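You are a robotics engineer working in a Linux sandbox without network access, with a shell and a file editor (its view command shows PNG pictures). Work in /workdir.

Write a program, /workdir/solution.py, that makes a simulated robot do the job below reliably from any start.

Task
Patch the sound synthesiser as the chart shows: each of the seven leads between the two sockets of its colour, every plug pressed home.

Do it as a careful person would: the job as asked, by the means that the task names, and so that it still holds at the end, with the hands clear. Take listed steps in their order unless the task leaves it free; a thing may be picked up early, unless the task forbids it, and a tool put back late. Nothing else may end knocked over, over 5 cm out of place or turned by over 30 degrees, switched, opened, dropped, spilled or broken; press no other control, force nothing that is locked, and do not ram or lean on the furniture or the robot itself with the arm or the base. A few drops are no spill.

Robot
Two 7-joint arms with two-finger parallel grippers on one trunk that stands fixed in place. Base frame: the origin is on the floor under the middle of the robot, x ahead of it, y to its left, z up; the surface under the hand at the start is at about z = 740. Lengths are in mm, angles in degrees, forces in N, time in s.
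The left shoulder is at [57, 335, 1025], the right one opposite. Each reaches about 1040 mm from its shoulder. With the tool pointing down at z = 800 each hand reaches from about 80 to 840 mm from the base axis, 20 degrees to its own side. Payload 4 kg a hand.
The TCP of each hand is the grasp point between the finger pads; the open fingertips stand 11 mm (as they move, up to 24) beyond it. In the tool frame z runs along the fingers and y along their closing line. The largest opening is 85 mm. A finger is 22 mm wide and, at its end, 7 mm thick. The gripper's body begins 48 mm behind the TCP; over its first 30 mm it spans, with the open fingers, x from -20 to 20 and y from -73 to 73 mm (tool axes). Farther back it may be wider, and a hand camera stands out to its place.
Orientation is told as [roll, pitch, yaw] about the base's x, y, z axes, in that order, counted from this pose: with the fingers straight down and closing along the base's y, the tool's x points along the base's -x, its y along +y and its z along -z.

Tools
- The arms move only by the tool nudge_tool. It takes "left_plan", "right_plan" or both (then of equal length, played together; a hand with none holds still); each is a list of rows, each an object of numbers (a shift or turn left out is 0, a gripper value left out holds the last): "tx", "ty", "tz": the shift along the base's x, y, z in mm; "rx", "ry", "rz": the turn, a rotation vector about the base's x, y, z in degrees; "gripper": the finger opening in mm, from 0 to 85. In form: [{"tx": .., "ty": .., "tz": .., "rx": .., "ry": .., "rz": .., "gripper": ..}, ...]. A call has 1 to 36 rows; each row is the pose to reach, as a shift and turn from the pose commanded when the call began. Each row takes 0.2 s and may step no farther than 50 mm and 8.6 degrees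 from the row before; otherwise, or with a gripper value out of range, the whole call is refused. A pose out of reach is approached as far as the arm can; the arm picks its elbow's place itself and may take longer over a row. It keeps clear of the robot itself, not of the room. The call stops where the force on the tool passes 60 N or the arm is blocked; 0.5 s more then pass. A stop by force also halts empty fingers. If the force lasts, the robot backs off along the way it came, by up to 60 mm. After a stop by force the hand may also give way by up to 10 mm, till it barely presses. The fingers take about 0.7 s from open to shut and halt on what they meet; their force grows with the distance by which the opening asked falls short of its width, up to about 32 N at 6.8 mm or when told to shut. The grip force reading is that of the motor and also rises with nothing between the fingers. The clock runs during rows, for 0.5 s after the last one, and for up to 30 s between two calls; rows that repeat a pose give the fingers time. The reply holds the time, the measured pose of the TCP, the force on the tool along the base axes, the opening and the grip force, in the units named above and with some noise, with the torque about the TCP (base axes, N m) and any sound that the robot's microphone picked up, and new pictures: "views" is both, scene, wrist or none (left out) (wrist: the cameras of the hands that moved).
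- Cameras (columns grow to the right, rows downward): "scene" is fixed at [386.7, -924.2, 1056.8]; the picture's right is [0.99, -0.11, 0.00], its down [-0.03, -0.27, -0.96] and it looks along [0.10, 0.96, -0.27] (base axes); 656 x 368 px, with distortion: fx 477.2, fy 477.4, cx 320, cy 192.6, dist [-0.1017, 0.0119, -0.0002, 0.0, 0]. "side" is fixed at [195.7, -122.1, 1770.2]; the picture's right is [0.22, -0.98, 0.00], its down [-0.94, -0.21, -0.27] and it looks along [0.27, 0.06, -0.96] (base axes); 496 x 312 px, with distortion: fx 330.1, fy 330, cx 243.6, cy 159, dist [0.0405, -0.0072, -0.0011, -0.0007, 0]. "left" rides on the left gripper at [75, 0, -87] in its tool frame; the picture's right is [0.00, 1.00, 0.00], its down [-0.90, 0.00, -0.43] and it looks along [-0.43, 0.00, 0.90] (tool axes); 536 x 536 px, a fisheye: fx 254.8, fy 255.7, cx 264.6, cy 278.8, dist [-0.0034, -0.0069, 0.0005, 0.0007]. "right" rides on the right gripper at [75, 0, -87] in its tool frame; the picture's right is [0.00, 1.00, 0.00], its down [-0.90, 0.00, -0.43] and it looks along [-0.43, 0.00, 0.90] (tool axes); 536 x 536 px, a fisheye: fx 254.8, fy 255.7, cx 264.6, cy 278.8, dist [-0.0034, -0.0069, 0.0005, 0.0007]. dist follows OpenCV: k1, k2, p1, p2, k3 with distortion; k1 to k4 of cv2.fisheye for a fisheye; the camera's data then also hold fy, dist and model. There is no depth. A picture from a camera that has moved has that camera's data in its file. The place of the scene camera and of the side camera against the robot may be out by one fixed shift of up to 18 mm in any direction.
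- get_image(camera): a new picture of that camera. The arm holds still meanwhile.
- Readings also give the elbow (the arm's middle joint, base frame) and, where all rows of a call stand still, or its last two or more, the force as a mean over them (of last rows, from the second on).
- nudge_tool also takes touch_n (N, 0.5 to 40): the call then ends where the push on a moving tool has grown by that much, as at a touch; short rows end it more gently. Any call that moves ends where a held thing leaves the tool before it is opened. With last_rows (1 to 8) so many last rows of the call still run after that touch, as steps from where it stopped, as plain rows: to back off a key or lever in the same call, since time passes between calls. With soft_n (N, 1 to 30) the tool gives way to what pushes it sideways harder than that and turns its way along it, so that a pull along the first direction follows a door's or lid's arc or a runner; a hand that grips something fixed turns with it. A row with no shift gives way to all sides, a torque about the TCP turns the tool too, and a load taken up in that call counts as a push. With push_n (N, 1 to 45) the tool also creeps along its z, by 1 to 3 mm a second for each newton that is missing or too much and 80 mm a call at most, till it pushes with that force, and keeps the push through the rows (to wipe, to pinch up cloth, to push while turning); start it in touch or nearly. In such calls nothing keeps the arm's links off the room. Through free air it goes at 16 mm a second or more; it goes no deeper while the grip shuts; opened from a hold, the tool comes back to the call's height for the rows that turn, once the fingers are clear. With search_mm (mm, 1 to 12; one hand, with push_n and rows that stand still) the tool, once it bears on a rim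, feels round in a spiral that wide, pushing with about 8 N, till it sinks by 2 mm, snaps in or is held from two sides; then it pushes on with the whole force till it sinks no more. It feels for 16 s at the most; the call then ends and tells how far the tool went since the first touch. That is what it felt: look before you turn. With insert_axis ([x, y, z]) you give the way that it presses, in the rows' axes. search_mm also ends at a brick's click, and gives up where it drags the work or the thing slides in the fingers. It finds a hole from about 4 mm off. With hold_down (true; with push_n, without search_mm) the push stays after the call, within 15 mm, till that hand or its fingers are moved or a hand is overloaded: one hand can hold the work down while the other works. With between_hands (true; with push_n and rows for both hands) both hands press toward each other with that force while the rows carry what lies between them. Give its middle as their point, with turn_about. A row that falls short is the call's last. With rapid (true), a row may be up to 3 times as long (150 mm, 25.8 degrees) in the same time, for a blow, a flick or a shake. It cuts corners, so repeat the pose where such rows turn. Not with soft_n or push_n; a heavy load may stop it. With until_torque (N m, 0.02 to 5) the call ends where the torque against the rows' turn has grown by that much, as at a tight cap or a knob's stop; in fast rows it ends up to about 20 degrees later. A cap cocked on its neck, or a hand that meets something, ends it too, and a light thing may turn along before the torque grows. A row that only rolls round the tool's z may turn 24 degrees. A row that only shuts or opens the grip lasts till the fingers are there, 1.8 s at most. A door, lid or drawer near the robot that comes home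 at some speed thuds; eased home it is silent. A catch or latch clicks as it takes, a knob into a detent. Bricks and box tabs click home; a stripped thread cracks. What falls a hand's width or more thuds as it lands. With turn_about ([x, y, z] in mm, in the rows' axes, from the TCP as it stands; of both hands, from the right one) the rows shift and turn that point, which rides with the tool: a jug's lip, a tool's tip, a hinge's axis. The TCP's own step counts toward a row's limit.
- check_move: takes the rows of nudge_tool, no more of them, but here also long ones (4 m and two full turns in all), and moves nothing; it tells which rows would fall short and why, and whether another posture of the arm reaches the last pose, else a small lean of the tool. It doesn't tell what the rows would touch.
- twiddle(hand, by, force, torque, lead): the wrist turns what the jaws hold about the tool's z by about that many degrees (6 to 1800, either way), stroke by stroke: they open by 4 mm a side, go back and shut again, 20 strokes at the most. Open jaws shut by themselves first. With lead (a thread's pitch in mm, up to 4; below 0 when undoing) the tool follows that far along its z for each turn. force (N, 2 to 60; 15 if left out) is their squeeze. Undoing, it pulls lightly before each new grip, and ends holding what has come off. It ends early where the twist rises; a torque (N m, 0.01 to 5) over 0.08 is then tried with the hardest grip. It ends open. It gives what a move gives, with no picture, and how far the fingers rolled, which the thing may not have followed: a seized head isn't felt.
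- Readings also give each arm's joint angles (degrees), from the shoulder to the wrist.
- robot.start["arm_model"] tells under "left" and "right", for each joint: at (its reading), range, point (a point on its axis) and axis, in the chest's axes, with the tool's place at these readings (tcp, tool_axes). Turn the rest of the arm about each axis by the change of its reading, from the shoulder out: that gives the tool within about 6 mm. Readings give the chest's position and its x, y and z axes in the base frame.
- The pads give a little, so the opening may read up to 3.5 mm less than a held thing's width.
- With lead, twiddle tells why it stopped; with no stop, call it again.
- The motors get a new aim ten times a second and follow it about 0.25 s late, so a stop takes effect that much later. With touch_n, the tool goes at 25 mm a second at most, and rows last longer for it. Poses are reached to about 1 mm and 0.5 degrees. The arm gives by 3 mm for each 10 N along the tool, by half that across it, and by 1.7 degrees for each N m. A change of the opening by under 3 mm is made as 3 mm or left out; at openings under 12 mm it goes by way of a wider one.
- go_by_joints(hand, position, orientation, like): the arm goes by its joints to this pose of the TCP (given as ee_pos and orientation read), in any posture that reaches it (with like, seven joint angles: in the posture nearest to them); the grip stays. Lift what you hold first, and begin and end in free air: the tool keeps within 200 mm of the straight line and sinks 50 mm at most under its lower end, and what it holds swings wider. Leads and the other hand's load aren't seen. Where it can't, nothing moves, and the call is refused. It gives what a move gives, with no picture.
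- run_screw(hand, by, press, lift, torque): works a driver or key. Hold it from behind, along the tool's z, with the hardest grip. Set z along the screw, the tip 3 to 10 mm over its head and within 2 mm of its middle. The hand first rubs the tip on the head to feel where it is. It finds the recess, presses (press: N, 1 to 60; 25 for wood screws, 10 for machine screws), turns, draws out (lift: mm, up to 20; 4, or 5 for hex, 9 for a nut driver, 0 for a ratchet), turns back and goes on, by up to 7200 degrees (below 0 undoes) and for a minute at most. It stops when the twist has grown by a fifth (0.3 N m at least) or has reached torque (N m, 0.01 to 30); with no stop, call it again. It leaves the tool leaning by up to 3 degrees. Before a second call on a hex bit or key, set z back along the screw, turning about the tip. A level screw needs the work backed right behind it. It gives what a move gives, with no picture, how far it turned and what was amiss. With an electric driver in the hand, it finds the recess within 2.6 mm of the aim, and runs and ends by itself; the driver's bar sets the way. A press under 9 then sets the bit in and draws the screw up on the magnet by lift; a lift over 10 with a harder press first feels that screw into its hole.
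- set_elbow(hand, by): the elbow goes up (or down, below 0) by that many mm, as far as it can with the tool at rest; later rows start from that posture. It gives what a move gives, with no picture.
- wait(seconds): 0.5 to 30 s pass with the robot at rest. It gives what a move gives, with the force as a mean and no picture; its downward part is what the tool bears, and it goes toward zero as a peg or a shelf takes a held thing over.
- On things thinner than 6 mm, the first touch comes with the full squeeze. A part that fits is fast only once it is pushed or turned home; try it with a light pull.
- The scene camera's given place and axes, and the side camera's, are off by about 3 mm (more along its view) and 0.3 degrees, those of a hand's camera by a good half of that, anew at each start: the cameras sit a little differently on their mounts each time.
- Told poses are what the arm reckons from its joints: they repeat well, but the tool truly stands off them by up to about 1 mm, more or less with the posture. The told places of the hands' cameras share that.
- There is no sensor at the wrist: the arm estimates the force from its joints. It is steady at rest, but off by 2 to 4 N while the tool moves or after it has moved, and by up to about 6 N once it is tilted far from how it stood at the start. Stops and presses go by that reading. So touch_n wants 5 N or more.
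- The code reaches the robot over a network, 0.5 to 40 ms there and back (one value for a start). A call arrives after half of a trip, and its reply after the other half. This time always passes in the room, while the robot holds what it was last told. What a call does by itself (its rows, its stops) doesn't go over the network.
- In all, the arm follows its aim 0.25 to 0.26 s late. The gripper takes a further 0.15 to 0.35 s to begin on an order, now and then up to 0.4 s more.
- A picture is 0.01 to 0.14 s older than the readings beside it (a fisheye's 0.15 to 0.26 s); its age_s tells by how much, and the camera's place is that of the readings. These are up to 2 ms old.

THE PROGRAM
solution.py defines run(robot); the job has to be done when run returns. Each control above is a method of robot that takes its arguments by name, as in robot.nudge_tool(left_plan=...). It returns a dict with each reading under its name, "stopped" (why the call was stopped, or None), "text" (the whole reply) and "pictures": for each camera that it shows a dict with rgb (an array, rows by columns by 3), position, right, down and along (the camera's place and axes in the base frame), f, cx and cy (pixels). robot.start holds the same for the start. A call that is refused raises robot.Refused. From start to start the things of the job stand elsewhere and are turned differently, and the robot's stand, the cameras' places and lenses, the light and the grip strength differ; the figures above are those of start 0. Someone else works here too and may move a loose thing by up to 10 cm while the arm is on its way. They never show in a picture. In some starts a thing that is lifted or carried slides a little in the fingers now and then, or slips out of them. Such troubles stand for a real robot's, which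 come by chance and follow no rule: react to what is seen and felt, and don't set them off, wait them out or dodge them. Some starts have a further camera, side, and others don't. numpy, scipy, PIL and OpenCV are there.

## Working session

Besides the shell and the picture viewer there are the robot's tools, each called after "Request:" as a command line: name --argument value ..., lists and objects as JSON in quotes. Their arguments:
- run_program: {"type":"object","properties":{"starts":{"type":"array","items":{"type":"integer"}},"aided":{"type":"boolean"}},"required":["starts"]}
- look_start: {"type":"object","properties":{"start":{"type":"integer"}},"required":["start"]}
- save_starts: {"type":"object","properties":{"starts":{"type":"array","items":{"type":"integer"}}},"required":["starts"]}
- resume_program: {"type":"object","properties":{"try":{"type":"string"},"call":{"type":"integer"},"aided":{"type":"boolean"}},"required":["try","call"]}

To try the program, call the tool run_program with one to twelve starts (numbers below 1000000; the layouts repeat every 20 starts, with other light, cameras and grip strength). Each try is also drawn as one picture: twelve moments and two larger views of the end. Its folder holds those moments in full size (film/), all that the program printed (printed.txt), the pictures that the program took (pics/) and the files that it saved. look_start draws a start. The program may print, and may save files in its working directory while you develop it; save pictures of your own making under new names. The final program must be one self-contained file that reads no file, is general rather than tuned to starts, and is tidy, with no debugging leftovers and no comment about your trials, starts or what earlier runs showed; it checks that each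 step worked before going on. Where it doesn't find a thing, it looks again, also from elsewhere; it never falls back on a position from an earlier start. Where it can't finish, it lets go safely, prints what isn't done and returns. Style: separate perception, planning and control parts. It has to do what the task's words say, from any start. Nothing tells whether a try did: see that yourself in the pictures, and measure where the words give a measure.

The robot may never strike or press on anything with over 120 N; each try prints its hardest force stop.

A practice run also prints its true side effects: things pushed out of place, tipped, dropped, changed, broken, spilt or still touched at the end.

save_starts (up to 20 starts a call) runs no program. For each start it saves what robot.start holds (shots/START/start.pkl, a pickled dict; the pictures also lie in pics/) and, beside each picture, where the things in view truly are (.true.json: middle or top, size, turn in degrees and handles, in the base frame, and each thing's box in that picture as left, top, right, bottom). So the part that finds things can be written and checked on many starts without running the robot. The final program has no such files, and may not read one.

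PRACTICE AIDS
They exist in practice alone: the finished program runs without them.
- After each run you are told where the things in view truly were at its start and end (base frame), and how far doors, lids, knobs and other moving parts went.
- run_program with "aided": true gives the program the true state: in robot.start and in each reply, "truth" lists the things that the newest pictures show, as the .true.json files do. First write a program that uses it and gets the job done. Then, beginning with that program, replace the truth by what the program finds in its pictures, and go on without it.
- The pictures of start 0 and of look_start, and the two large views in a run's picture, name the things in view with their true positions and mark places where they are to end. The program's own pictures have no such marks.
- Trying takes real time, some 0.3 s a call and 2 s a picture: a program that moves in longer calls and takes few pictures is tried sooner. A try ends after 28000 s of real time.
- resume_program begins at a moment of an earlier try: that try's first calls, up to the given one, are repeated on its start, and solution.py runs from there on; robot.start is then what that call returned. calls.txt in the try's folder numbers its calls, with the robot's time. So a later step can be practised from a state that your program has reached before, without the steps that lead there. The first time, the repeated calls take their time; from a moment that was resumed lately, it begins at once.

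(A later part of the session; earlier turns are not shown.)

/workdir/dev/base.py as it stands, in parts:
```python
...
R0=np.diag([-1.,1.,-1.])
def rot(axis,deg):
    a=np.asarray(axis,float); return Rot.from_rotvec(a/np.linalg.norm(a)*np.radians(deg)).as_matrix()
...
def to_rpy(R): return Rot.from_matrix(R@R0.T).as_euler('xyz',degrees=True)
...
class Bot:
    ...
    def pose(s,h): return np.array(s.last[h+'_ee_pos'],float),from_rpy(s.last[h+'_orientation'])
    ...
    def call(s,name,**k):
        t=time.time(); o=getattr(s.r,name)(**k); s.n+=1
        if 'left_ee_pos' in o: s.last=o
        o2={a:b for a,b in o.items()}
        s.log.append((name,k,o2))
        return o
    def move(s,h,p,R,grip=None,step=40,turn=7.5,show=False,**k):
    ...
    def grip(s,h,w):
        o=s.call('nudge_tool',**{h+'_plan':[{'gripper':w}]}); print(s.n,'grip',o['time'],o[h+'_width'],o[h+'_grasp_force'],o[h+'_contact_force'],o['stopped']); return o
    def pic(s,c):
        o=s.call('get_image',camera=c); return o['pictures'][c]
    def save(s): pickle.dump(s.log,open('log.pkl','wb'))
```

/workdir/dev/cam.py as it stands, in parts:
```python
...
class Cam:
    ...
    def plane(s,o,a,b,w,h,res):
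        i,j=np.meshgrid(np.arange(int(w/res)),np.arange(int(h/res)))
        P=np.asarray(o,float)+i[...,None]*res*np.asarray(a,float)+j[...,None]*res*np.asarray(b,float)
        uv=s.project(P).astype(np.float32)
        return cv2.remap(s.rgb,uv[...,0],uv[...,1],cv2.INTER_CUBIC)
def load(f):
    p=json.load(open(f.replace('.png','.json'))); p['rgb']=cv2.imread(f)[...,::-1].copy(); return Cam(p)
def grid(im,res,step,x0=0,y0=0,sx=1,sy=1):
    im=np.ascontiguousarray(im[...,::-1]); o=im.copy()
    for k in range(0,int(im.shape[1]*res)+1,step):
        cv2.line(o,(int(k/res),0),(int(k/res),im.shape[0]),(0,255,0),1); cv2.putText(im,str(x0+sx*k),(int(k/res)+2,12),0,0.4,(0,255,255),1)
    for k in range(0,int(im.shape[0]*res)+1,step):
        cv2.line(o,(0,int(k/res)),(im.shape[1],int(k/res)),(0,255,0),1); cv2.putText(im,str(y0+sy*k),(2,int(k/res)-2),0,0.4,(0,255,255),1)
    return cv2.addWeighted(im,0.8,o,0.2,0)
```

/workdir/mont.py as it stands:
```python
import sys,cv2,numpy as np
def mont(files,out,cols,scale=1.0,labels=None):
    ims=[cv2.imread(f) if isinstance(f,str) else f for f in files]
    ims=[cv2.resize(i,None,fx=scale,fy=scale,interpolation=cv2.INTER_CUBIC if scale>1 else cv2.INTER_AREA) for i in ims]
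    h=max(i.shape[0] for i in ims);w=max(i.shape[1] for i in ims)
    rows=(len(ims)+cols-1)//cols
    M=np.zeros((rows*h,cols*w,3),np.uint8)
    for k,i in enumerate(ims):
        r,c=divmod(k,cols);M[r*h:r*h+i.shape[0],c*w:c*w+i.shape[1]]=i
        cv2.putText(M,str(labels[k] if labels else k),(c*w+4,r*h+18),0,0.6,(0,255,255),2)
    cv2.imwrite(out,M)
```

View /workdir/v/a.png

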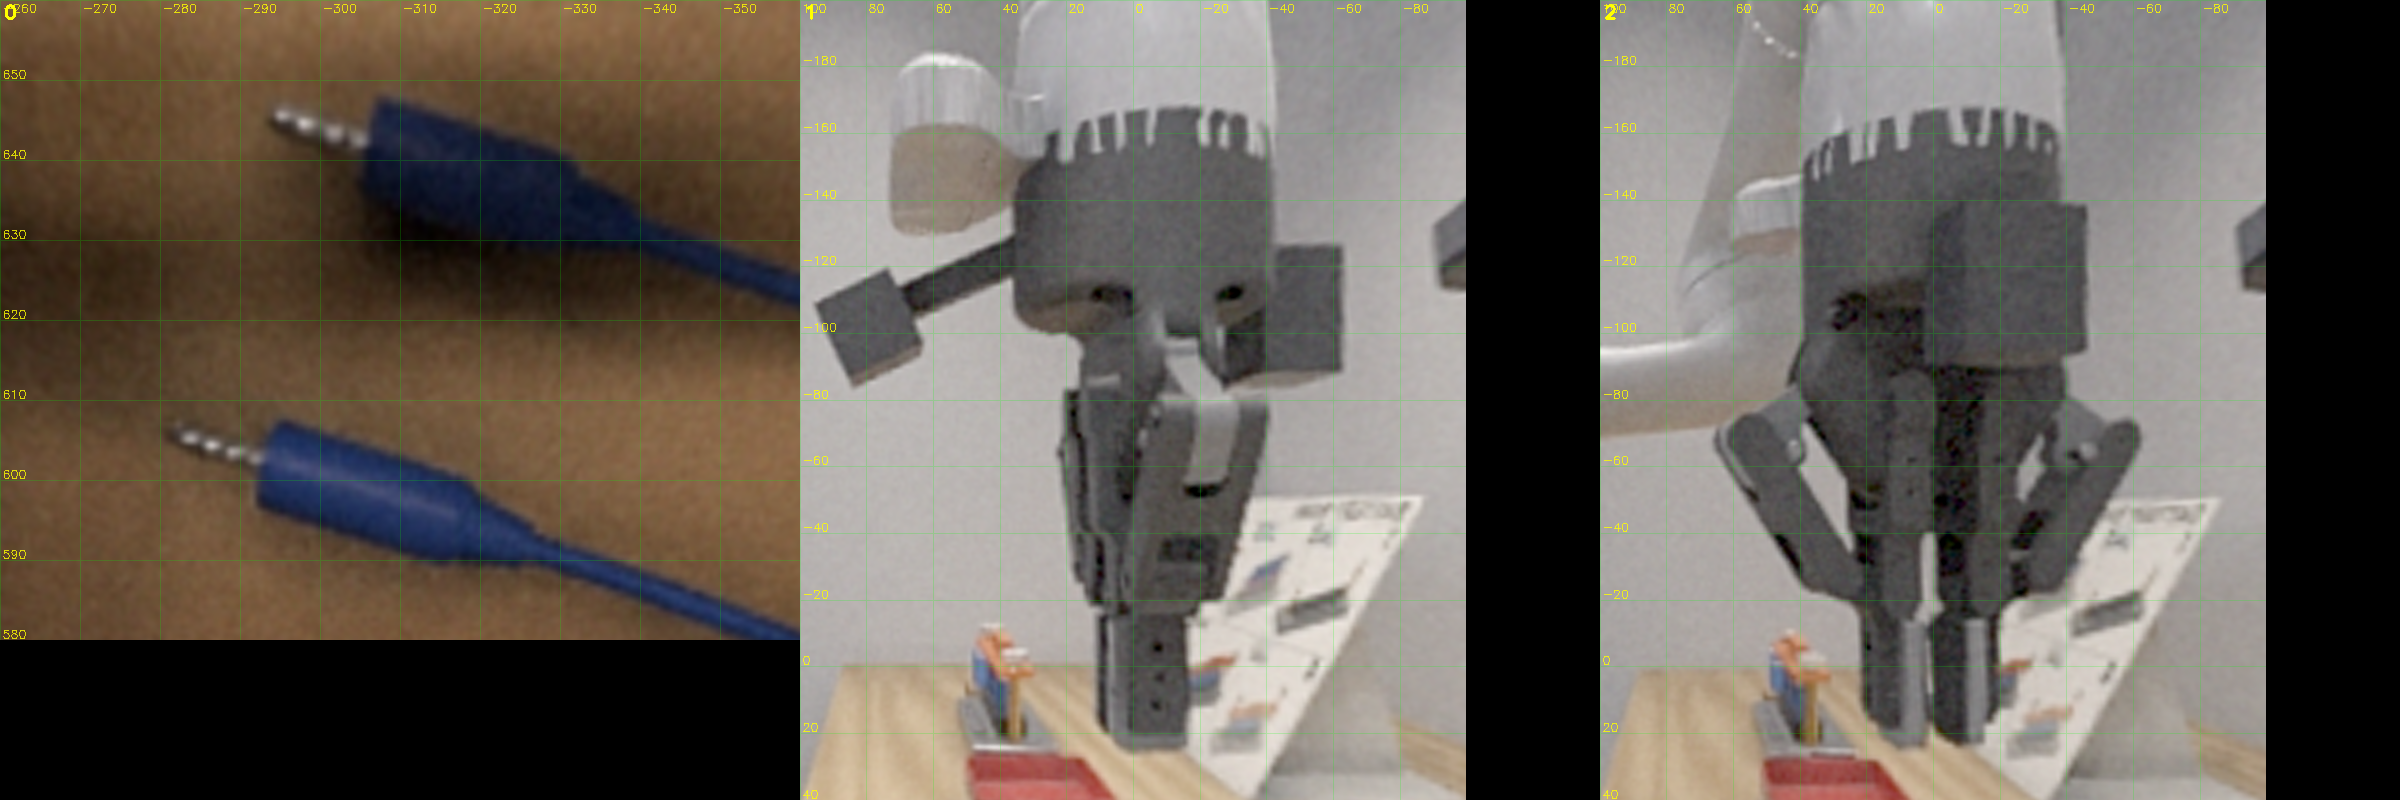

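```bash
cd /workdir; cat > t.py <<'E'
import sys; sys.path.insert(0,'dev')
from cam import *; from mont import mont
d='runs/002_start0/pics/'
cs=[load(d+n+'_right.png') for n in ('003','006','008','010')]
mont([grid(c.plane([680,160,784.5],[0,-1,0],[-1,0,0],400,220,0.4),0.4,20,160,680,-1,-1) for c in cs],'v/a.png',2)
E
python3 t.py
cat > dev/e2.py <<'E'
def tool(z,x):
    z=np.array(z,float);z/=np.linalg.norm(z);x=np.array(x,float);x-=z*(x@z);x/=np.linalg.norm(x);return np.c_[x,np.cross(z,x),z]
def run(robot):
    b=Bot(robot)
    try:
        a=np.array([np.cos(np.radians(72)),np.sin(np.radians(72)),0]); c=np.array([597,-300,745.5])
        sh=c+a*10   # shoulder of the barrel
        al=np.radians(55)
        R=tool(a*np.sin(al)-Z*np.cos(al),Z)
        print(to_rpy(R))
        corner=sh-a*15; corner[2]=741
        p=corner-R@np.array([-11,0,24])
        o=b.call('go_by_joints',hand='right',position=list(p+[0,0,150]),orientation=list(to_rpy(R))); print(o['text'])
        b.move('right',p+[0,0,40],R,grip=26); b.pic('right')
        b.move('right',p+[0,0,4],R); b.pic('right')
        b.move('right',p+[0,0,-3],R,touch_n=5,step=2,show=True)
        q,_=b.pose('right')
        b.move('right',q+[0,0,1],R)
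        b.grip('right',0); b.pic('right'); b.pic('scene')
        b.move('right',p+[0,0,100],R); b.pic('right'); b.pic('scene')
        b.move('right',p+[-60,0,250],R);  b.pic('scene')
        b.move('right',p+[-60,0,350],R);  b.pic('scene')
        b.call('wait',seconds=0.5);b.pic('scene')
        b.call('wait',seconds=2);b.pic('scene'); b.pic('left')
        R2=rot(np.cross(Z,a),90)@R
        b.move('right',p+[-60,0,250],R2);  b.pic('scene'); b.pic('right')
        b.call('wait',seconds=2);b.pic('scene'); b.pic('left')
    finally: b.save()
E
cat dev/base.py dev/e2.py > solution.py
```

```text
(no output)
```

View /workdir/v/a.png

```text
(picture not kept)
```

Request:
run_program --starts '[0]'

```text
start 0: the program ran to its end; ended at 23 s after 28 calls; force stops 0; side effects: blue patch a is still touched; picture: runs/003_start0/film.png
truly, at the start (base frame, mm): red patch lead middle [713.0, 309.0, 742.0]; red plug middle [663.0, 217.0, 746.0], turned 163.0 degrees; red plug middle [703.0, 205.0, 746.0], turned -17.0 degrees; yellow patch lead middle [485.0, -284.0, 742.0]; yellow plug middle [406.0, -216.0, 746.0], turned -142.0 degrees; yellow plug middle [439.0, -191.0, 746.0], turned -142.0 degrees; green patch lead middle [504.0, 291.0, 742.0]; green plug middle [437.0, 211.0, 746.0], turned -28.0 degrees; green plug middle [474.0, 191.0, 746.0], turned -29.0 degrees; blue patch lead middle [586.0, -404.0, 742.0]; blue plug middle [597.0, -300.0, 746.0], turned -18.0 degrees; blue plug middle [637.0, -313.0, 746.0], turned -18.0 degrees; orange patch lead middle [368.0, -31.0, 742.0]; orange plug middle [386.0, 72.0, 746.0], turned -22.0 degrees; orange plug middle [425.0, 56.0, 746.0], turned -22.0 degrees; purple patch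 lead middle [587.0, 324.0, 742.0]
truly, at the end (base frame, mm): red patch lead middle [713.0, 309.0, 742.0]; red plug middle [663.0, 217.0, 746.0], turned 163.0 degrees; red plug middle [703.0, 205.0, 746.0], turned -17.0 degrees; yellow patch lead middle [485.0, -284.0, 742.0]; yellow plug middle [406.0, -216.0, 746.0], turned -142.0 degrees; yellow plug middle [439.0, -191.0, 746.0], turned -142.0 degrees; green patch lead middle [504.0, 291.0, 742.0]; green plug middle [437.0, 211.0, 746.0], turned -28.0 degrees; green plug middle [474.0, 191.0, 746.0], turned -29.0 degrees; blue patch lead middle [493.0, -382.0, 930.0]; blue plug middle [527.0, -333.0, 995.0], turned -106.0 degrees; blue plug middle [515.0, -378.0, 763.0], turned 89.0 degrees; orange patch lead middle [368.0, -31.0, 742.0]; orange plug middle [386.0, 72.0, 746.0], turned -22.0 degrees; orange plug middle [425.0, 56.0, 746.0], turned -22.0 degrees; purple patch lead middle [587.0, 324.0, 742.0]

left_grasp_force: 0.0
left_joint angles: [-32.2, 26.6, -81.3, 85.5, 26.3, 90.1, 131.9]
left_elbow: [209.0, 437.1, 1403.9]
right_ee_pos: [590.9, -317.7, 914.0]
right_orientation: [-0.3, 54.9, -108.2]
right_contact_force: [-2.7, 2.0, -0.7]
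right_moment: [-0.31, -0.21, -0.47]
right_width: 85.1
right_grasp_force: 0.1
right_joint angles: [-54.8, 56.7, -50.5, 91.7, -19.7, 48.8, 105.7]
right_elbow: [255.0, -620.1, 1260.0]
chest position: [0.0, 0.0, 1024.8]
chest axes: [[1.0, -0.0001, 0.0], [0.0001, 1.0, 0.0], [0.0, 0.0, 1.0]]
2 t 4.8 right pos [ 591.5 -317.1  803.7] err [ 0.2  0.4 -0.1] 0.2 F [-2.5, 0.9, -1.3] w 26.0 0.0 J [-53.7, 69.1, -47.6, 92.7, -16.3, 39.7, 112.9] 
4 t 5.5 right pos [ 592.  -317.5  767.3] err [ 0.7 -0.  -0.5] 0.3 F [-3.6, 1.0, 0.3] w 26.0 0.0 J [-53.1, 73.5, -46.6, 91.1, -14.8, 38.5, 115.2] 
6 t 6.9 right pos [ 591.  -317.4  762.1] err [-0.3  0.1  1.3] 0.3 F [-1.5, -0.6, 1.6] w 25.6 0.0 J [-53.3, 74.1, -46.6, 91.7, -14.8, 37.3, 115.5] 
time: 6.9
left_ee_pos: [414.8, 199.0, 1097.9]
left_orientation: [0.0, 0.0, 0.1]
left_contact_force: [0.1, 1.0, -1.0]
left_moment: [-0.19, 0.03, 0.02]
left_width: 85.1
left_grasp_force: 0.0
left_joint angles: [-32.2, 26.6, -81.3, 85.5, 26.3, 90.1, 131.9]
left_elbow: [209.0, 437.1, 1403.9]
right_ee_pos: [591.0, -317.4, 762.1]
right_orientation: [0.2, 55.0, -108.1]
right_contact_force: [-1.5, -0.6, 1.6]
right_moment: [0.26, -0.34, -0.33]
right_width: 25.6
right_grasp_force: 0.0
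right_joint angles: [-53.3, 74.1, -46.6, 91.7, -14.8, 37.3, 115.5]
right_elbow: [294.9, -657.9, 1145.1]
right joints allow a turn about the tool's z of: [330.0, -120.0]
chest position: [0.0, 0.0, 1024.8]
chest axes: [[1.0, 0.0, 0.0], [0.0, 1.0, 0.0], [0.0, 0.0, 1.0]]
7 t 7.7 right pos [ 590.6 -317.6  762.1] err [-0.4 -0.2 -1. ] 0.2 F [-2.5, -0.9, 0.1] w 25.6 0.1 J [-53.2, 74.1, -46.5, 91.2, -14.6, 38.1, 115.5] 
8 grip 9.0 11.2 31.6 [-3.0, -1.2, -0.6] None
11 t 10.2 right pos [ 591.1 -317.   863.9] err [-0.2  0.5  0.1] 0.2 F [-1.9, 0.7, -2.6] w 11.2 31.6 J [-54.6, 62.4, -50.0, 92.9, -17.0, 44.0, 108.2] 
14 t 11.8 right pos [ 531.5 -318.3 1014.2] err [ 0.2 -0.8  0.4] 0.2 F [-3.2, 0.2, -3.1] w 11.2 32.0 J [-65.4, 44.1, -58.8, 97.6, -22.3, 55.5, 100.9] 
16 t 13.2 right pos [ 531.5 -317.1 1114.1] err [0.2 0.4 0.3] 0.2 F [-2.5, 0.1, -3.2] w 11.2 31.6 J [-67.0, 36.4, -62.1, 88.3, -25.2, 67.9, 92.9] 
23 t 20.1 right pos [ 532.1 -317.5 1013.3] err [ 0.8 -0.  -0.5] 0.5 F [-1.6, -1.5, -0.4] w 11.2 31.8 J [5.1, 40.5, -27.6, 68.8, 40.8, 102.0, 39.5]
```

```bash
cd /workdir; ls runs
```

```text
002_start0
003_start0
```

```bash
cd /workdir; python3 -c "
from mont import *
import glob
f=sorted(glob.glob('runs/003_start0/pics/*.png'))[4:]
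mont([x for x in f if 'scene' in x],'v/a.png',3,1)
mont([x for x in f if 'scene' not in x],'v/b.png',4,0.95)
print(f)
"
```

```text
['runs/003_start0/pics/003_right.png', 'runs/003_start0/pics/006_right.png', 'runs/003_start0/pics/010_right.png', 'runs/003_start0/pics/011_scene.png', 'runs/003_start0/pics/013_right.png', 'runs/003_start0/pics/014_scene.png', 'runs/003_start0/pics/016_scene.png', 'runs/003_start0/pics/018_scene.png', 'runs/003_start0/pics/020_scene.png', 'runs/003_start0/pics/022_scene.png', 'runs/003_start0/pics/023_left.png', 'runs/003_start0/pics/025_scene.png', 'runs/003_start0/pics/026_right.png', 'runs/003_start0/pics/028_scene.png', 'runs/003_start0/pics/029_left.png']
```

View /workdir/v/a.png

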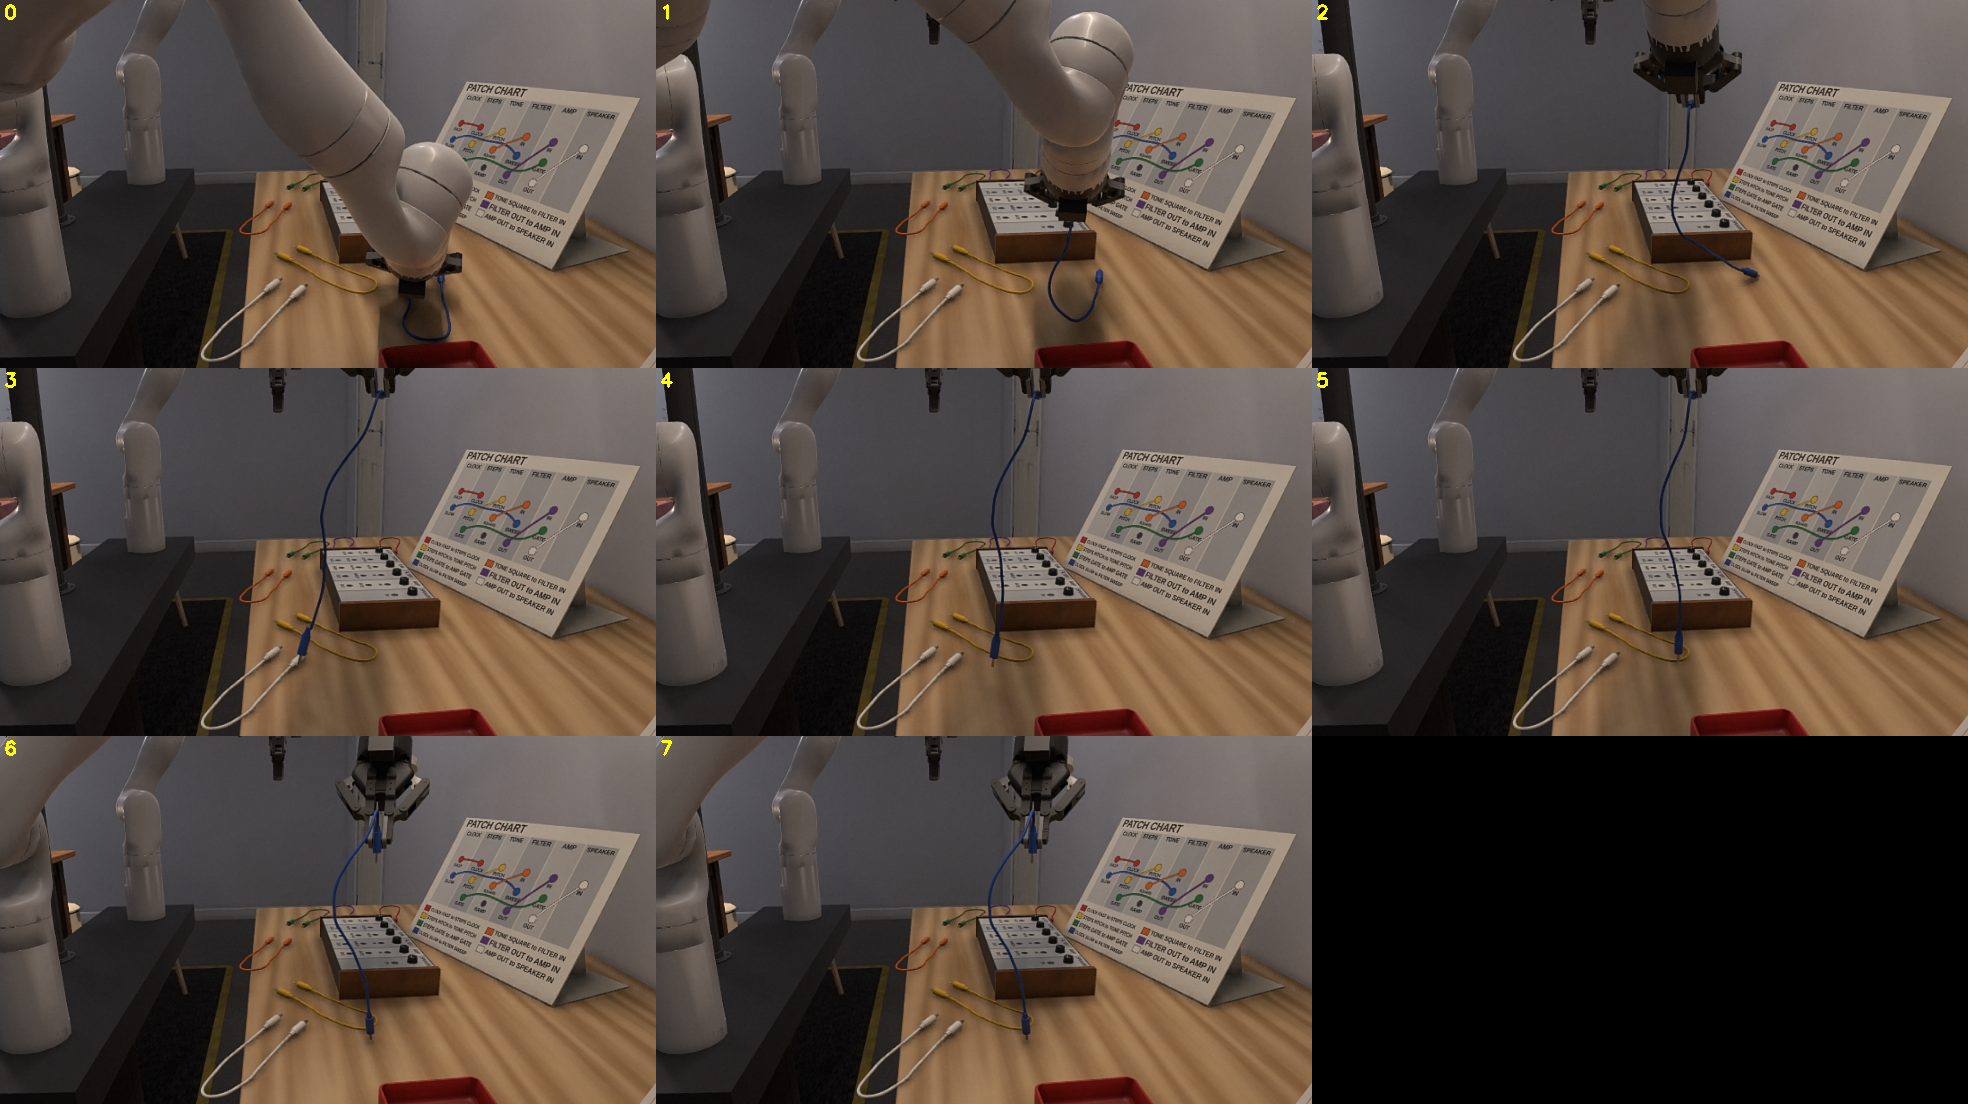

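View /workdir/v/b.png

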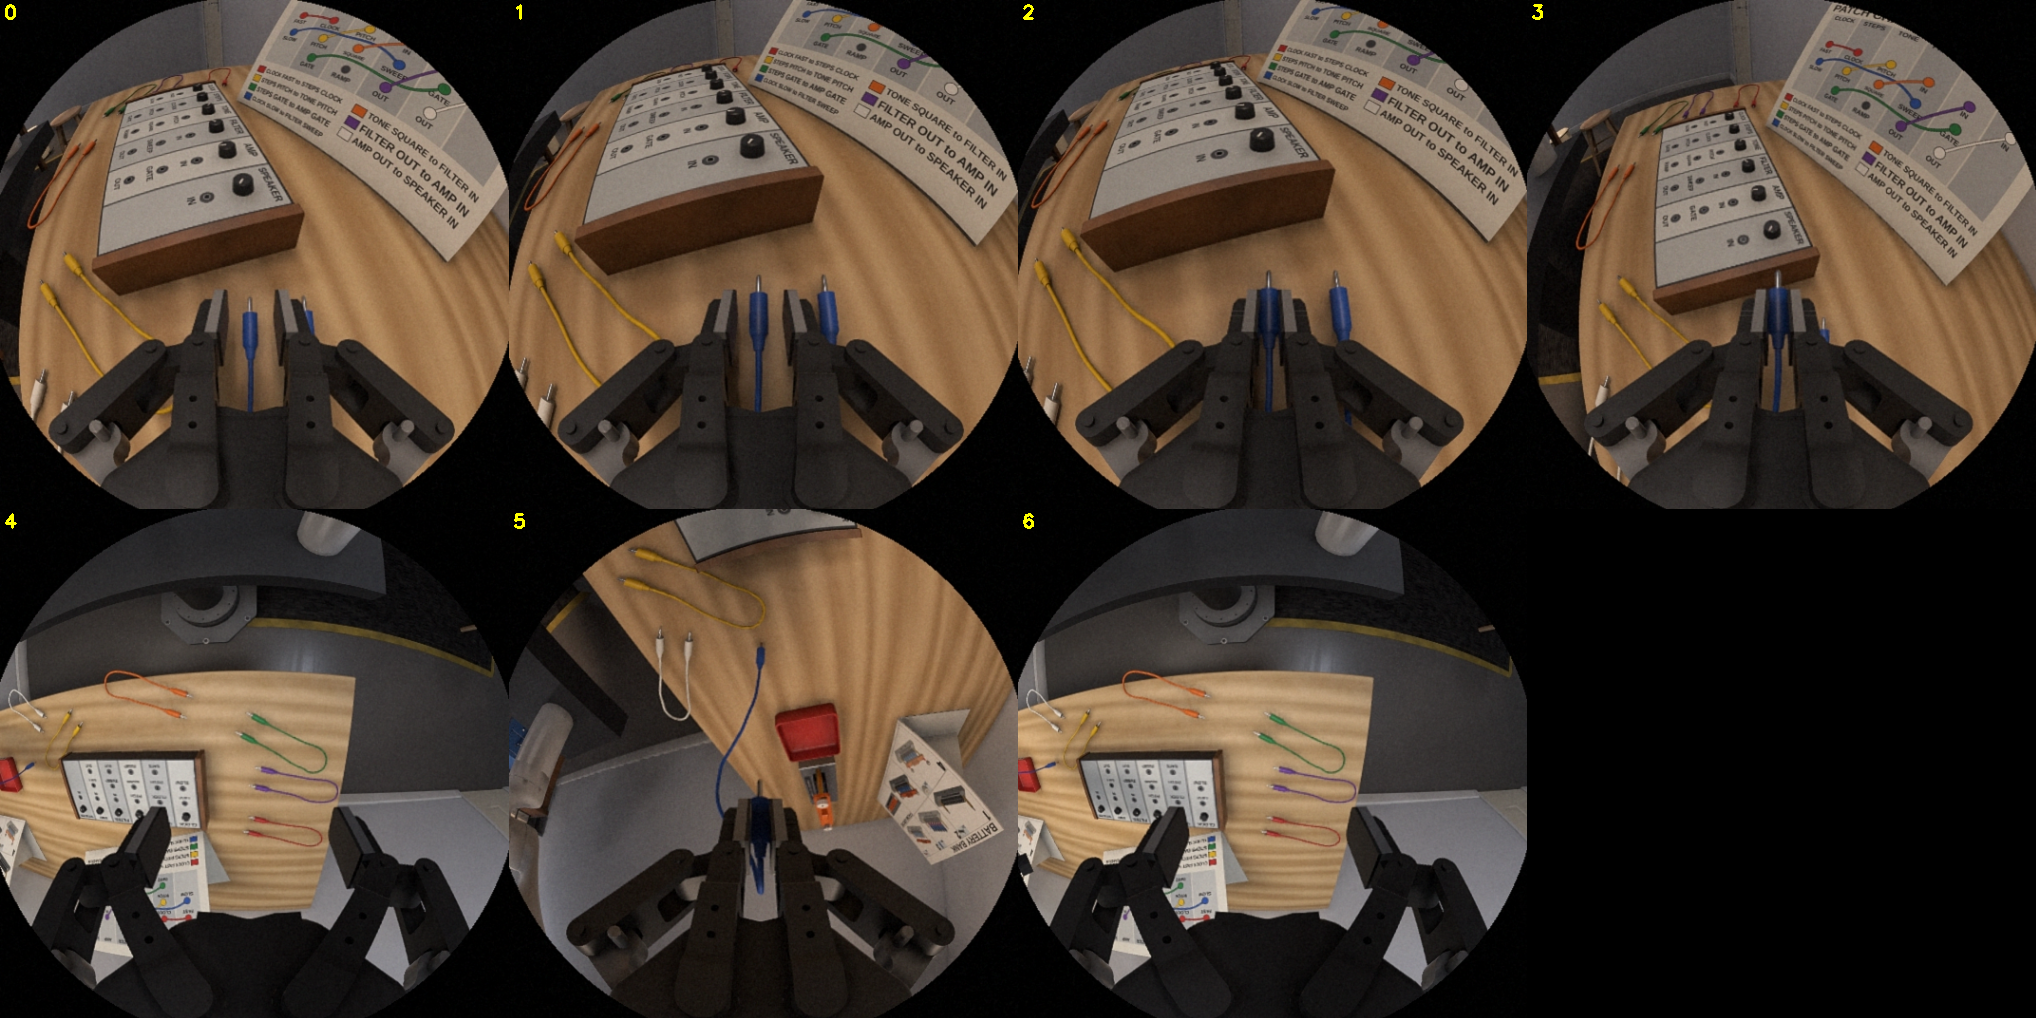

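```bash
cd /workdir; cat > dev/kin.py <<'E'
class Arm:
    def __init__(s,model,chest):
        s.at=np.radians(model['at']); s.lim=np.radians(model['range']); s.pt=np.array(model['point'])+chest
        s.ax=np.array(model['axis']); s.ax/=np.linalg.norm(s.ax,axis=1)[:,None]
        s.tcp=np.array(model['tcp'])+chest; s.R=np.array(model['tool_axes']).T
    def fk(s,q):
        Rs=Rot.from_rotvec(s.ax*(q-s.at)[:,None]).as_matrix(); R=np.eye(3); t=np.zeros(3); P=[];A=[]
        for i in range(7):
            P.append(R@s.pt[i]+t); A.append(R@s.ax[i]); t=t+R@(s.pt[i]-Rs[i]@s.pt[i]); R=R@Rs[i]
        return R@s.tcp+t,R@s.R,np.array(P),np.array(A)
    def ik(s,p,R,q,it=60):
        q=q.copy()
        for _ in range(it):
            pp,RR,P,A=s.fk(q); e=np.r_[(p-pp)/300,Rot.from_matrix(R@RR.T).as_rotvec()]
            if np.linalg.norm(e)<1e-3: break
            J=np.r_[np.cross(A,pp-P).T/300,A.T]
            e*=min(1,0.3/np.linalg.norm(e))
            q=np.clip(q+J.T@np.linalg.solve(J@J.T+1e-3*np.eye(6),e),s.lim[:,0],s.lim[:,1])
        return q,np.linalg.norm(e)
    def track(s,q,p,R):
        p0,Rc=s.fk(q)[:2]; w=Rot.from_matrix(R@Rc.T).as_rotvec(); n=int(max(np.linalg.norm(p-p0)/40,np.linalg.norm(w)/0.13))+1; worst=0
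        for i in range(1,n+1):
            q,e=s.ik(p0+(p-p0)*i/n,Rot.from_rotvec(w*i/n).as_matrix()@Rc,q); worst=max(worst,e)
        return q,worst
def tool(z,x):
    z=np.array(z,float);z/=np.linalg.norm(z);x=np.array(x,float);x-=z*(x@z);x/=np.linalg.norm(x);return np.c_[x,np.cross(z,x),z]
def hdg(d): return np.array([np.cos(np.radians(d)),np.sin(np.radians(d)),0])
def ypr(yaw,pitch): return rot(Z,yaw)@rot(Y,pitch)@R0
E
cat > t.py <<'E'
exec(open('dev/base.py').read()); exec(open('dev/kin.py').read())
s=pickle.load(open('shots/0/start.pkl','rb'))
np.set_printoptions(precision=0,suppress=True)
for h,sg in (('right',1),('left',-1)):
    A=Arm(s['arm_model'][h],np.array(s['chest position'])); q0=A.at.copy()
    print(h)
    for name,p,R in [('pick blue',[591,-317,762],ypr(-108*sg,55)),('pick w',[300,-250,762],ypr(-60*sg,55)),('pick w2',[260,-150,762],ypr(-127*sg,55)),('pick or',[260,30,762],ypr(-75*sg,55)),('pick or2',[440,120,762],ypr(-125*sg,55)),('pick or3',[350,-100,762],ypr(-50*sg,55)),('far',[770,-320,762],ypr(-120*sg,55)),
        ('ins',[500,-100,815],ypr(0,-35)),('ins near',[380,-100,815],ypr(0,-35)),('ins near yaw',[380,0,815],ypr(30*sg,-35)),('ins far',[700,50,815],ypr(0,-35)),('ins yaw40',[550,0,815],ypr(40*sg,-35)),('ins yaw80',[450,0,830],ypr(80*sg,-35)),
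        ('present',[450,0,1130],ypr(-90*sg,90)),('present',[450,0,1130],ypr(-90*sg,55)),('present2',[450,0,1100],ypr(60*sg,-55)),('present3',[450,0,1100],ypr(0*sg,-35))]:
        p=np.array(p,float); p[1]*=sg
        q,e=A.track(q0,p,R); P=A.fk(q)[2]
        print('%-14s'%name,np.degrees(q),'%.3f'%e,'elbow',P[3],'wrist',P[5])
E
python3 t.py
```

```text
right
pick blue      [-54.  75. -48.  91. -13.  37. 114.] 0.000 elbow [ 294. -660. 1141.] wrist [ 513. -558.  939.]
pick w         [-50.  69. -42. 115.   4.  49. 131.] 0.000 elbow [ 307. -633. 1180.] wrist [ 427. -470.  939.]
pick w2        [-72. 114. -29. 145.  15. -77. 129.] 0.300 elbow [ 176. -699.  859.] wrist [ 170. -387.  820.]
pick or        [-16.  81. -56. 133.  -5. -12. 106.] 0.000 elbow [ 456. -455. 1095.] wrist [ 326. -215.  939.]
pick or2       [  8.  78. -55. 125. -14. -61.  65.] 0.000 elbow [ 468. -282. 1116.] wrist [295. -88. 939.]
pick or3       [-25.  73. -48. 102.   1.  49. 120.] 0.000 elbow [ 420. -508. 1151.] wrist [ 513. -294.  939.]
far            [-39.  81. -47.  63. -13.  41.  99.] 0.000 elbow [ 378. -596. 1098.] wrist [ 643. -540.  939.]
ins            [ 29.  37. -16. 125. 107.  33.  39.] 0.000 elbow [ 284. -211. 1360.] wrist [ 323. -100. 1069.]
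ins near       [ 40.  35. -24. 139. 105.  45.  20.] 0.001 elbow [ 249. -180. 1369.] wrist [ 203. -100. 1069.]
ins near yaw   [ 35.  37. -27. 135. 126.  37.  34.] 0.001 elbow [ 268. -191. 1363.] wrist [ 226.  -89. 1069.]
ins far        [ 27.  59. -26.  71.  71.  44.  94.] 0.000 elbow [ 385. -173. 1242.] wrist [ 523.   50. 1069.]
ins yaw40      [  8.  46. -35. 112. 117.  18.  81.] 0.001 elbow [ 359. -296. 1319.] wrist [ 414. -114. 1069.]
ins yaw80      [-15.  55. -60. 115.  68.  17. 175.] 0.000 elbow [ 387. -424. 1272.] wrist [ 419. -175. 1084.]
present        [-42.  63. -81. 114. -58.  30. 129.] 0.001 elbow [ 330. -585. 1224.] wrist [ 450. -310. 1130.]
present        [-31.  26. -61.  97. -35.  51.  86.] 0.000 elbow [ 210. -432. 1405.] wrist [ 450. -254. 1307.]
present2       [-45.  28. -93. 118.  36.  12. 175.] 0.000 elbow [ 188. -477. 1398.] wrist [ 323. -220. 1278.]
present3       [ 19.  19. -52.  92.  51.  69.  96.] 0.000 elbow [ 189. -295. 1424.] wrist [ 273.    0. 1354.]
left
pick blue      [-57.  79. -55.  91.   2.  37. 102.] 0.000 elbow [ 279.  679. 1111.] wrist [513. 558. 939.]
pick w         [-55.  74. -51. 114.  15.  51. 119.] 0.000 elbow [ 288.  663. 1145.] wrist [427. 470. 939.]
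pick w2        [-67. 112. -27. 145.  19. -79. 125.] 0.300 elbow [204. 693. 868.] wrist [170. 384. 819.]
pick or        [-15.  79. -54. 133.   7. -12.  93.] 0.000 elbow [ 456.  447. 1107.] wrist [326. 215. 939.]
pick or2       [ 13.  72. -46. 125. -10. -59.  53.] 0.000 elbow [ 450.  249. 1160.] wrist [295.  88. 939.]
pick or3       [-29.  78. -55. 102.  12.  50. 111.] 0.000 elbow [ 416.  533. 1120.] wrist [513. 294. 939.]
far            [-41.  84. -56.  63.   1.  40.  91.] 0.000 elbow [ 368.  612. 1074.] wrist [643. 540. 939.]
ins            [ 16.  42. -35. 124. 106.  45.  44.] 0.001 elbow [ 330.  260. 1339.] wrist [ 322.  100. 1069.]
ins near       [ 31.  39. -37. 138. 104.  53.  23.] 0.001 elbow [ 288.  201. 1354.] wrist [ 203.  100. 1069.]
ins near yaw   [ 27.  41. -40. 134. 121.  44.  41.] 0.001 elbow [ 307.  214. 1345.] wrist [ 226.   89. 1069.]
ins far        [ 21.  63. -39.  70.  82.  52.  92.] 0.000 elbow [ 409.  201. 1221.] wrist [ 523.  -50. 1069.]
ins yaw40      [  1.  51. -46. 111. 112.  26.  90.] 0.001 elbow [ 382.  329. 1296.] wrist [ 414.  114. 1069.]
ins yaw80      [-18.  63. -71. 115.  80.  28. 166.] 0.000 elbow [ 409.  456. 1224.] wrist [ 419.  175. 1084.]
present        [-42.  71. -89. 114. -40.  22. 114.] 0.000 elbow [ 345.  603. 1170.] wrist [ 450.  310. 1130.]
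present        [-36.  32. -73.  97. -24.  46.  76.] 0.000 elbow [ 232.  467. 1384.] wrist [ 450.  254. 1307.]
present2       [-44.  34. -97. 118.  59.  18. 153.] 0.000 elbow [ 218.  499. 1377.] wrist [ 323.  220. 1278.]
present3       [ 13.  23. -63.  92.  56.  74.  93.] 0.000 elbow [ 215.  303. 1415.] wrist [ 273.   -0. 1354.]
```

```bash
cd /workdir; cat >> dev/base.py <<'E'
def truth(b,name,cam='scene'):
    o=b.call('get_image',camera=cam); t=[(x['centre'],x['yaw'],x['tilt']) for x in o.get('truth',[]) if x['name']==name]; print('truth',t); return t
E
cat > dev/e3.py <<'E'
def run(robot):
    b=Bot(robot)
    try:
        b.move('right',[520,-300,1100],b.pose('right')[1])
        b.move('right',[440,-80,1080],ypr(25,-35))
        b.call('wait',seconds=2); t=truth(b,'blue plug'); b.pic('right')
        c=np.array(min(t,key=lambda x:x[0][2])[0])
        R=ypr(-45,-35); g=c+[0,0,-10+17]   # shoulder is 10 below the centre
        p=g-R@np.array([-4,0,19])
        b.move('left',p-R[:,2]*110,R,grip=50); b.pic('left')
        b.move('left',p-R[:,2]*55,R); b.pic('left'); t=truth(b,'blue plug')
        c=np.array(min(t,key=lambda x:x[0][2])[0]); g=c+[0,0,-10+17]; p=g-R@np.array([-4,0,19])
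        b.move('left',p,R,step=15); b.pic('left');truth(b,'blue plug')
        b.grip('left',0); b.pic('left');truth(b,'blue plug')
        b.move('left',[470,70,930],ypr(-40,-35))
        b.move('right',[470,-70,930],ypr(40,-35)); b.pic('left');b.pic('right');truth(b,'blue plug')
    finally: b.save()
E
cat dev/base.py dev/kin.py dev/e3.py > solution.py
```

```text
(no output)
```

Request:
resume_program --try "003_start0" --call 11 --aided true

```text
start 0: the program ran to its end; ended at 29 s after 21 calls; force stops 0; side effects: blue patch a is still touched; blue patch b is still touched; picture: runs/004_start0/film.png
truly, at the start (base frame, mm): red patch lead middle [713.0, 309.0, 742.0]; red plug middle [663.0, 217.0, 746.0], turned 163.0 degrees; red plug middle [703.0, 205.0, 746.0], turned -17.0 degrees; yellow patch lead middle [485.0, -284.0, 742.0]; yellow plug middle [406.0, -216.0, 746.0], turned -142.0 degrees; yellow plug middle [439.0, -191.0, 746.0], turned -142.0 degrees; green patch lead middle [504.0, 291.0, 742.0]; green plug middle [437.0, 211.0, 746.0], turned -28.0 degrees; green plug middle [474.0, 191.0, 746.0], turned -29.0 degrees; blue patch lead middle [586.0, -404.0, 742.0]; blue plug middle [597.0, -300.0, 746.0], turned -18.0 degrees; blue plug middle [637.0, -313.0, 746.0], turned -18.0 degrees; orange patch lead middle [368.0, -31.0, 742.0]; orange plug middle [386.0, 72.0, 746.0], turned -22.0 degrees; orange plug middle [425.0, 56.0, 746.0], turned -22.0 degrees; purple patch lead middle [587.0, 324.0, 742.0]
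truly, at the end (base frame, mm): red patch lead middle [713.0, 309.0, 742.0]; red plug middle [663.0, 217.0, 746.0], turned 163.0 degrees; red plug middle [703.0, 205.0, 746.0], turned -17.0 degrees; yellow patch lead middle [485.0, -284.0, 742.0]; yellow plug middle [406.0, -216.0, 746.0], turned -142.0 degrees; yellow plug middle [439.0, -191.0, 746.0], turned -142.0 degrees; green patch lead middle [504.0, 291.0, 742.0]; green plug middle [437.0, 211.0, 746.0], turned -28.0 degrees; green plug middle [474.0, 191.0, 746.0], turned -29.0 degrees; blue patch lead middle [521.0, -10.0, 927.0]; blue plug middle [483.0, -59.0, 912.0], turned 41.0 degrees; blue plug middle [480.0, 61.0, 908.0], turned 148.0 degrees; orange patch lead middle [368.0, -31.0, 742.0]; orange plug middle [386.0, 72.0, 746.0], turned -22.0 degrees; orange plug middle [425.0, 56.0, 746.0], turned -22.0 degrees; purple patch lead middle [587.0, 324.0, 742.0]
1 t 12.2 right pos [ 520.7 -301.  1100.1] err [ 0.7 -1.   0.1] 0.1 F [-2.9, 0.0, -1.8] w 11.2 31.8 J [-67.8, 35.3, -63.1, 93.2, -26.1, 64.1, 94.3] 
2 t 16.7 right pos [ 440.1  -79.8 1079.4] err [ 0.1  0.2 -0.6] 0.2 F [-1.5, -2.8, -1.2] w 11.2 31.2 J [-49.8, 7.0, -93.2, 111.2, 26.8, 37.7, 147.0] 
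truth [([456.0, -72.0, 1061.0], 26.0, 1), ([525.0, -78.0, 809.0], 142.0, 7)]
6 t 21.6 left pos [470.2 -23.8 919.2] err [-0.2 -0.4 -0.2] 0.3 F [-0.5, 2.3, -0.7] w 50.4 0.1 J [1.4, 33.4, -52.6, 115.6, 79.8, 23.4, 113.5] 
8 t 22.5 left pos [493.  -45.8 874.2] err [ 0.3 -0.1 -0.1] 0.1 F [-0.5, 2.2, 0.4] w 50.4 0.1 J [8.4, 40.0, -45.2, 113.1, 95.3, 22.6, 100.0] 
truth [([455.0, -72.0, 1061.0], 26.0, 1), ([525.0, -78.0, 809.0], 142.0, 8)]
11 t 23.9 left pos [514.7 -68.  829.8] err [-0.3 -0.   0.5] 0.2 F [-0.7, 2.7, -0.9] w 50.4 0.1 J [11.6, 48.0, -43.0, 108.9, 105.4, 24.6, 93.0] 
truth [([455.0, -72.0, 1061.0], 26.0, 1), ([525.0, -78.0, 809.0], 142.0, 8)]
14 grip 25.8 11.2 31.8 [-0.6, 1.8, 1.7] None
truth [([455.0, -72.0, 1061.0], 26.0, 1), ([525.0, -78.0, 809.0], 143.0, 2)]
17 t 27.4 left pos [469.7  69.7 928.6] err [-0.3 -0.3 -1.4] 0.4 F [-0.6, 1.9, -1.3] w 11.2 31.7 J [-14.0, 26.3, -55.6, 124.3, 78.9, 17.3, 115.4] 
18 t 29.0 right pos [470.  -70.2 930.3] err [ 0.  -0.2  0.3] 0.4 F [-2.6, 1.7, -0.9] w 11.2 31.6 J [-6.4, 21.6, -43.5, 124.7, 68.9, 10.0, 123.7] 
truth [([483.0, -59.0, 912.0], 41.0, 1), ([480.0, 61.0, 908.0], 148.0, 2)]
```

```bash
cd /workdir; cat > pv.py <<'E'
import sys,glob
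from mont import *
d=sorted(glob.glob('runs/*'))[-1] if sys.argv[1]=='-' else glob.glob('runs/'+sys.argv[1]+'*')[0]
f=[x for x in sorted(glob.glob(d+'/pics/*.png')) if not x.split('/')[-1].startswith('000')]
sel=sys.argv[2] if len(sys.argv)>2 else ':'
f=eval('f['+sel+']')
L=lambda fs:[x.split('/')[-1][:-4] for x in fs]
a=[x for x in f if 'scene' in x or 'side' in x]; b=[x for x in f if x not in a]
if a: mont(a,'v/a.png',min(3,len(a)),1,L(a))
if b: mont(b,'v/b.png',min(4,len(b)),0.93,L(b))
print(d,len(a),len(b))
E
python3 pv.py -
```

```text
runs/004_start0 5 7
```

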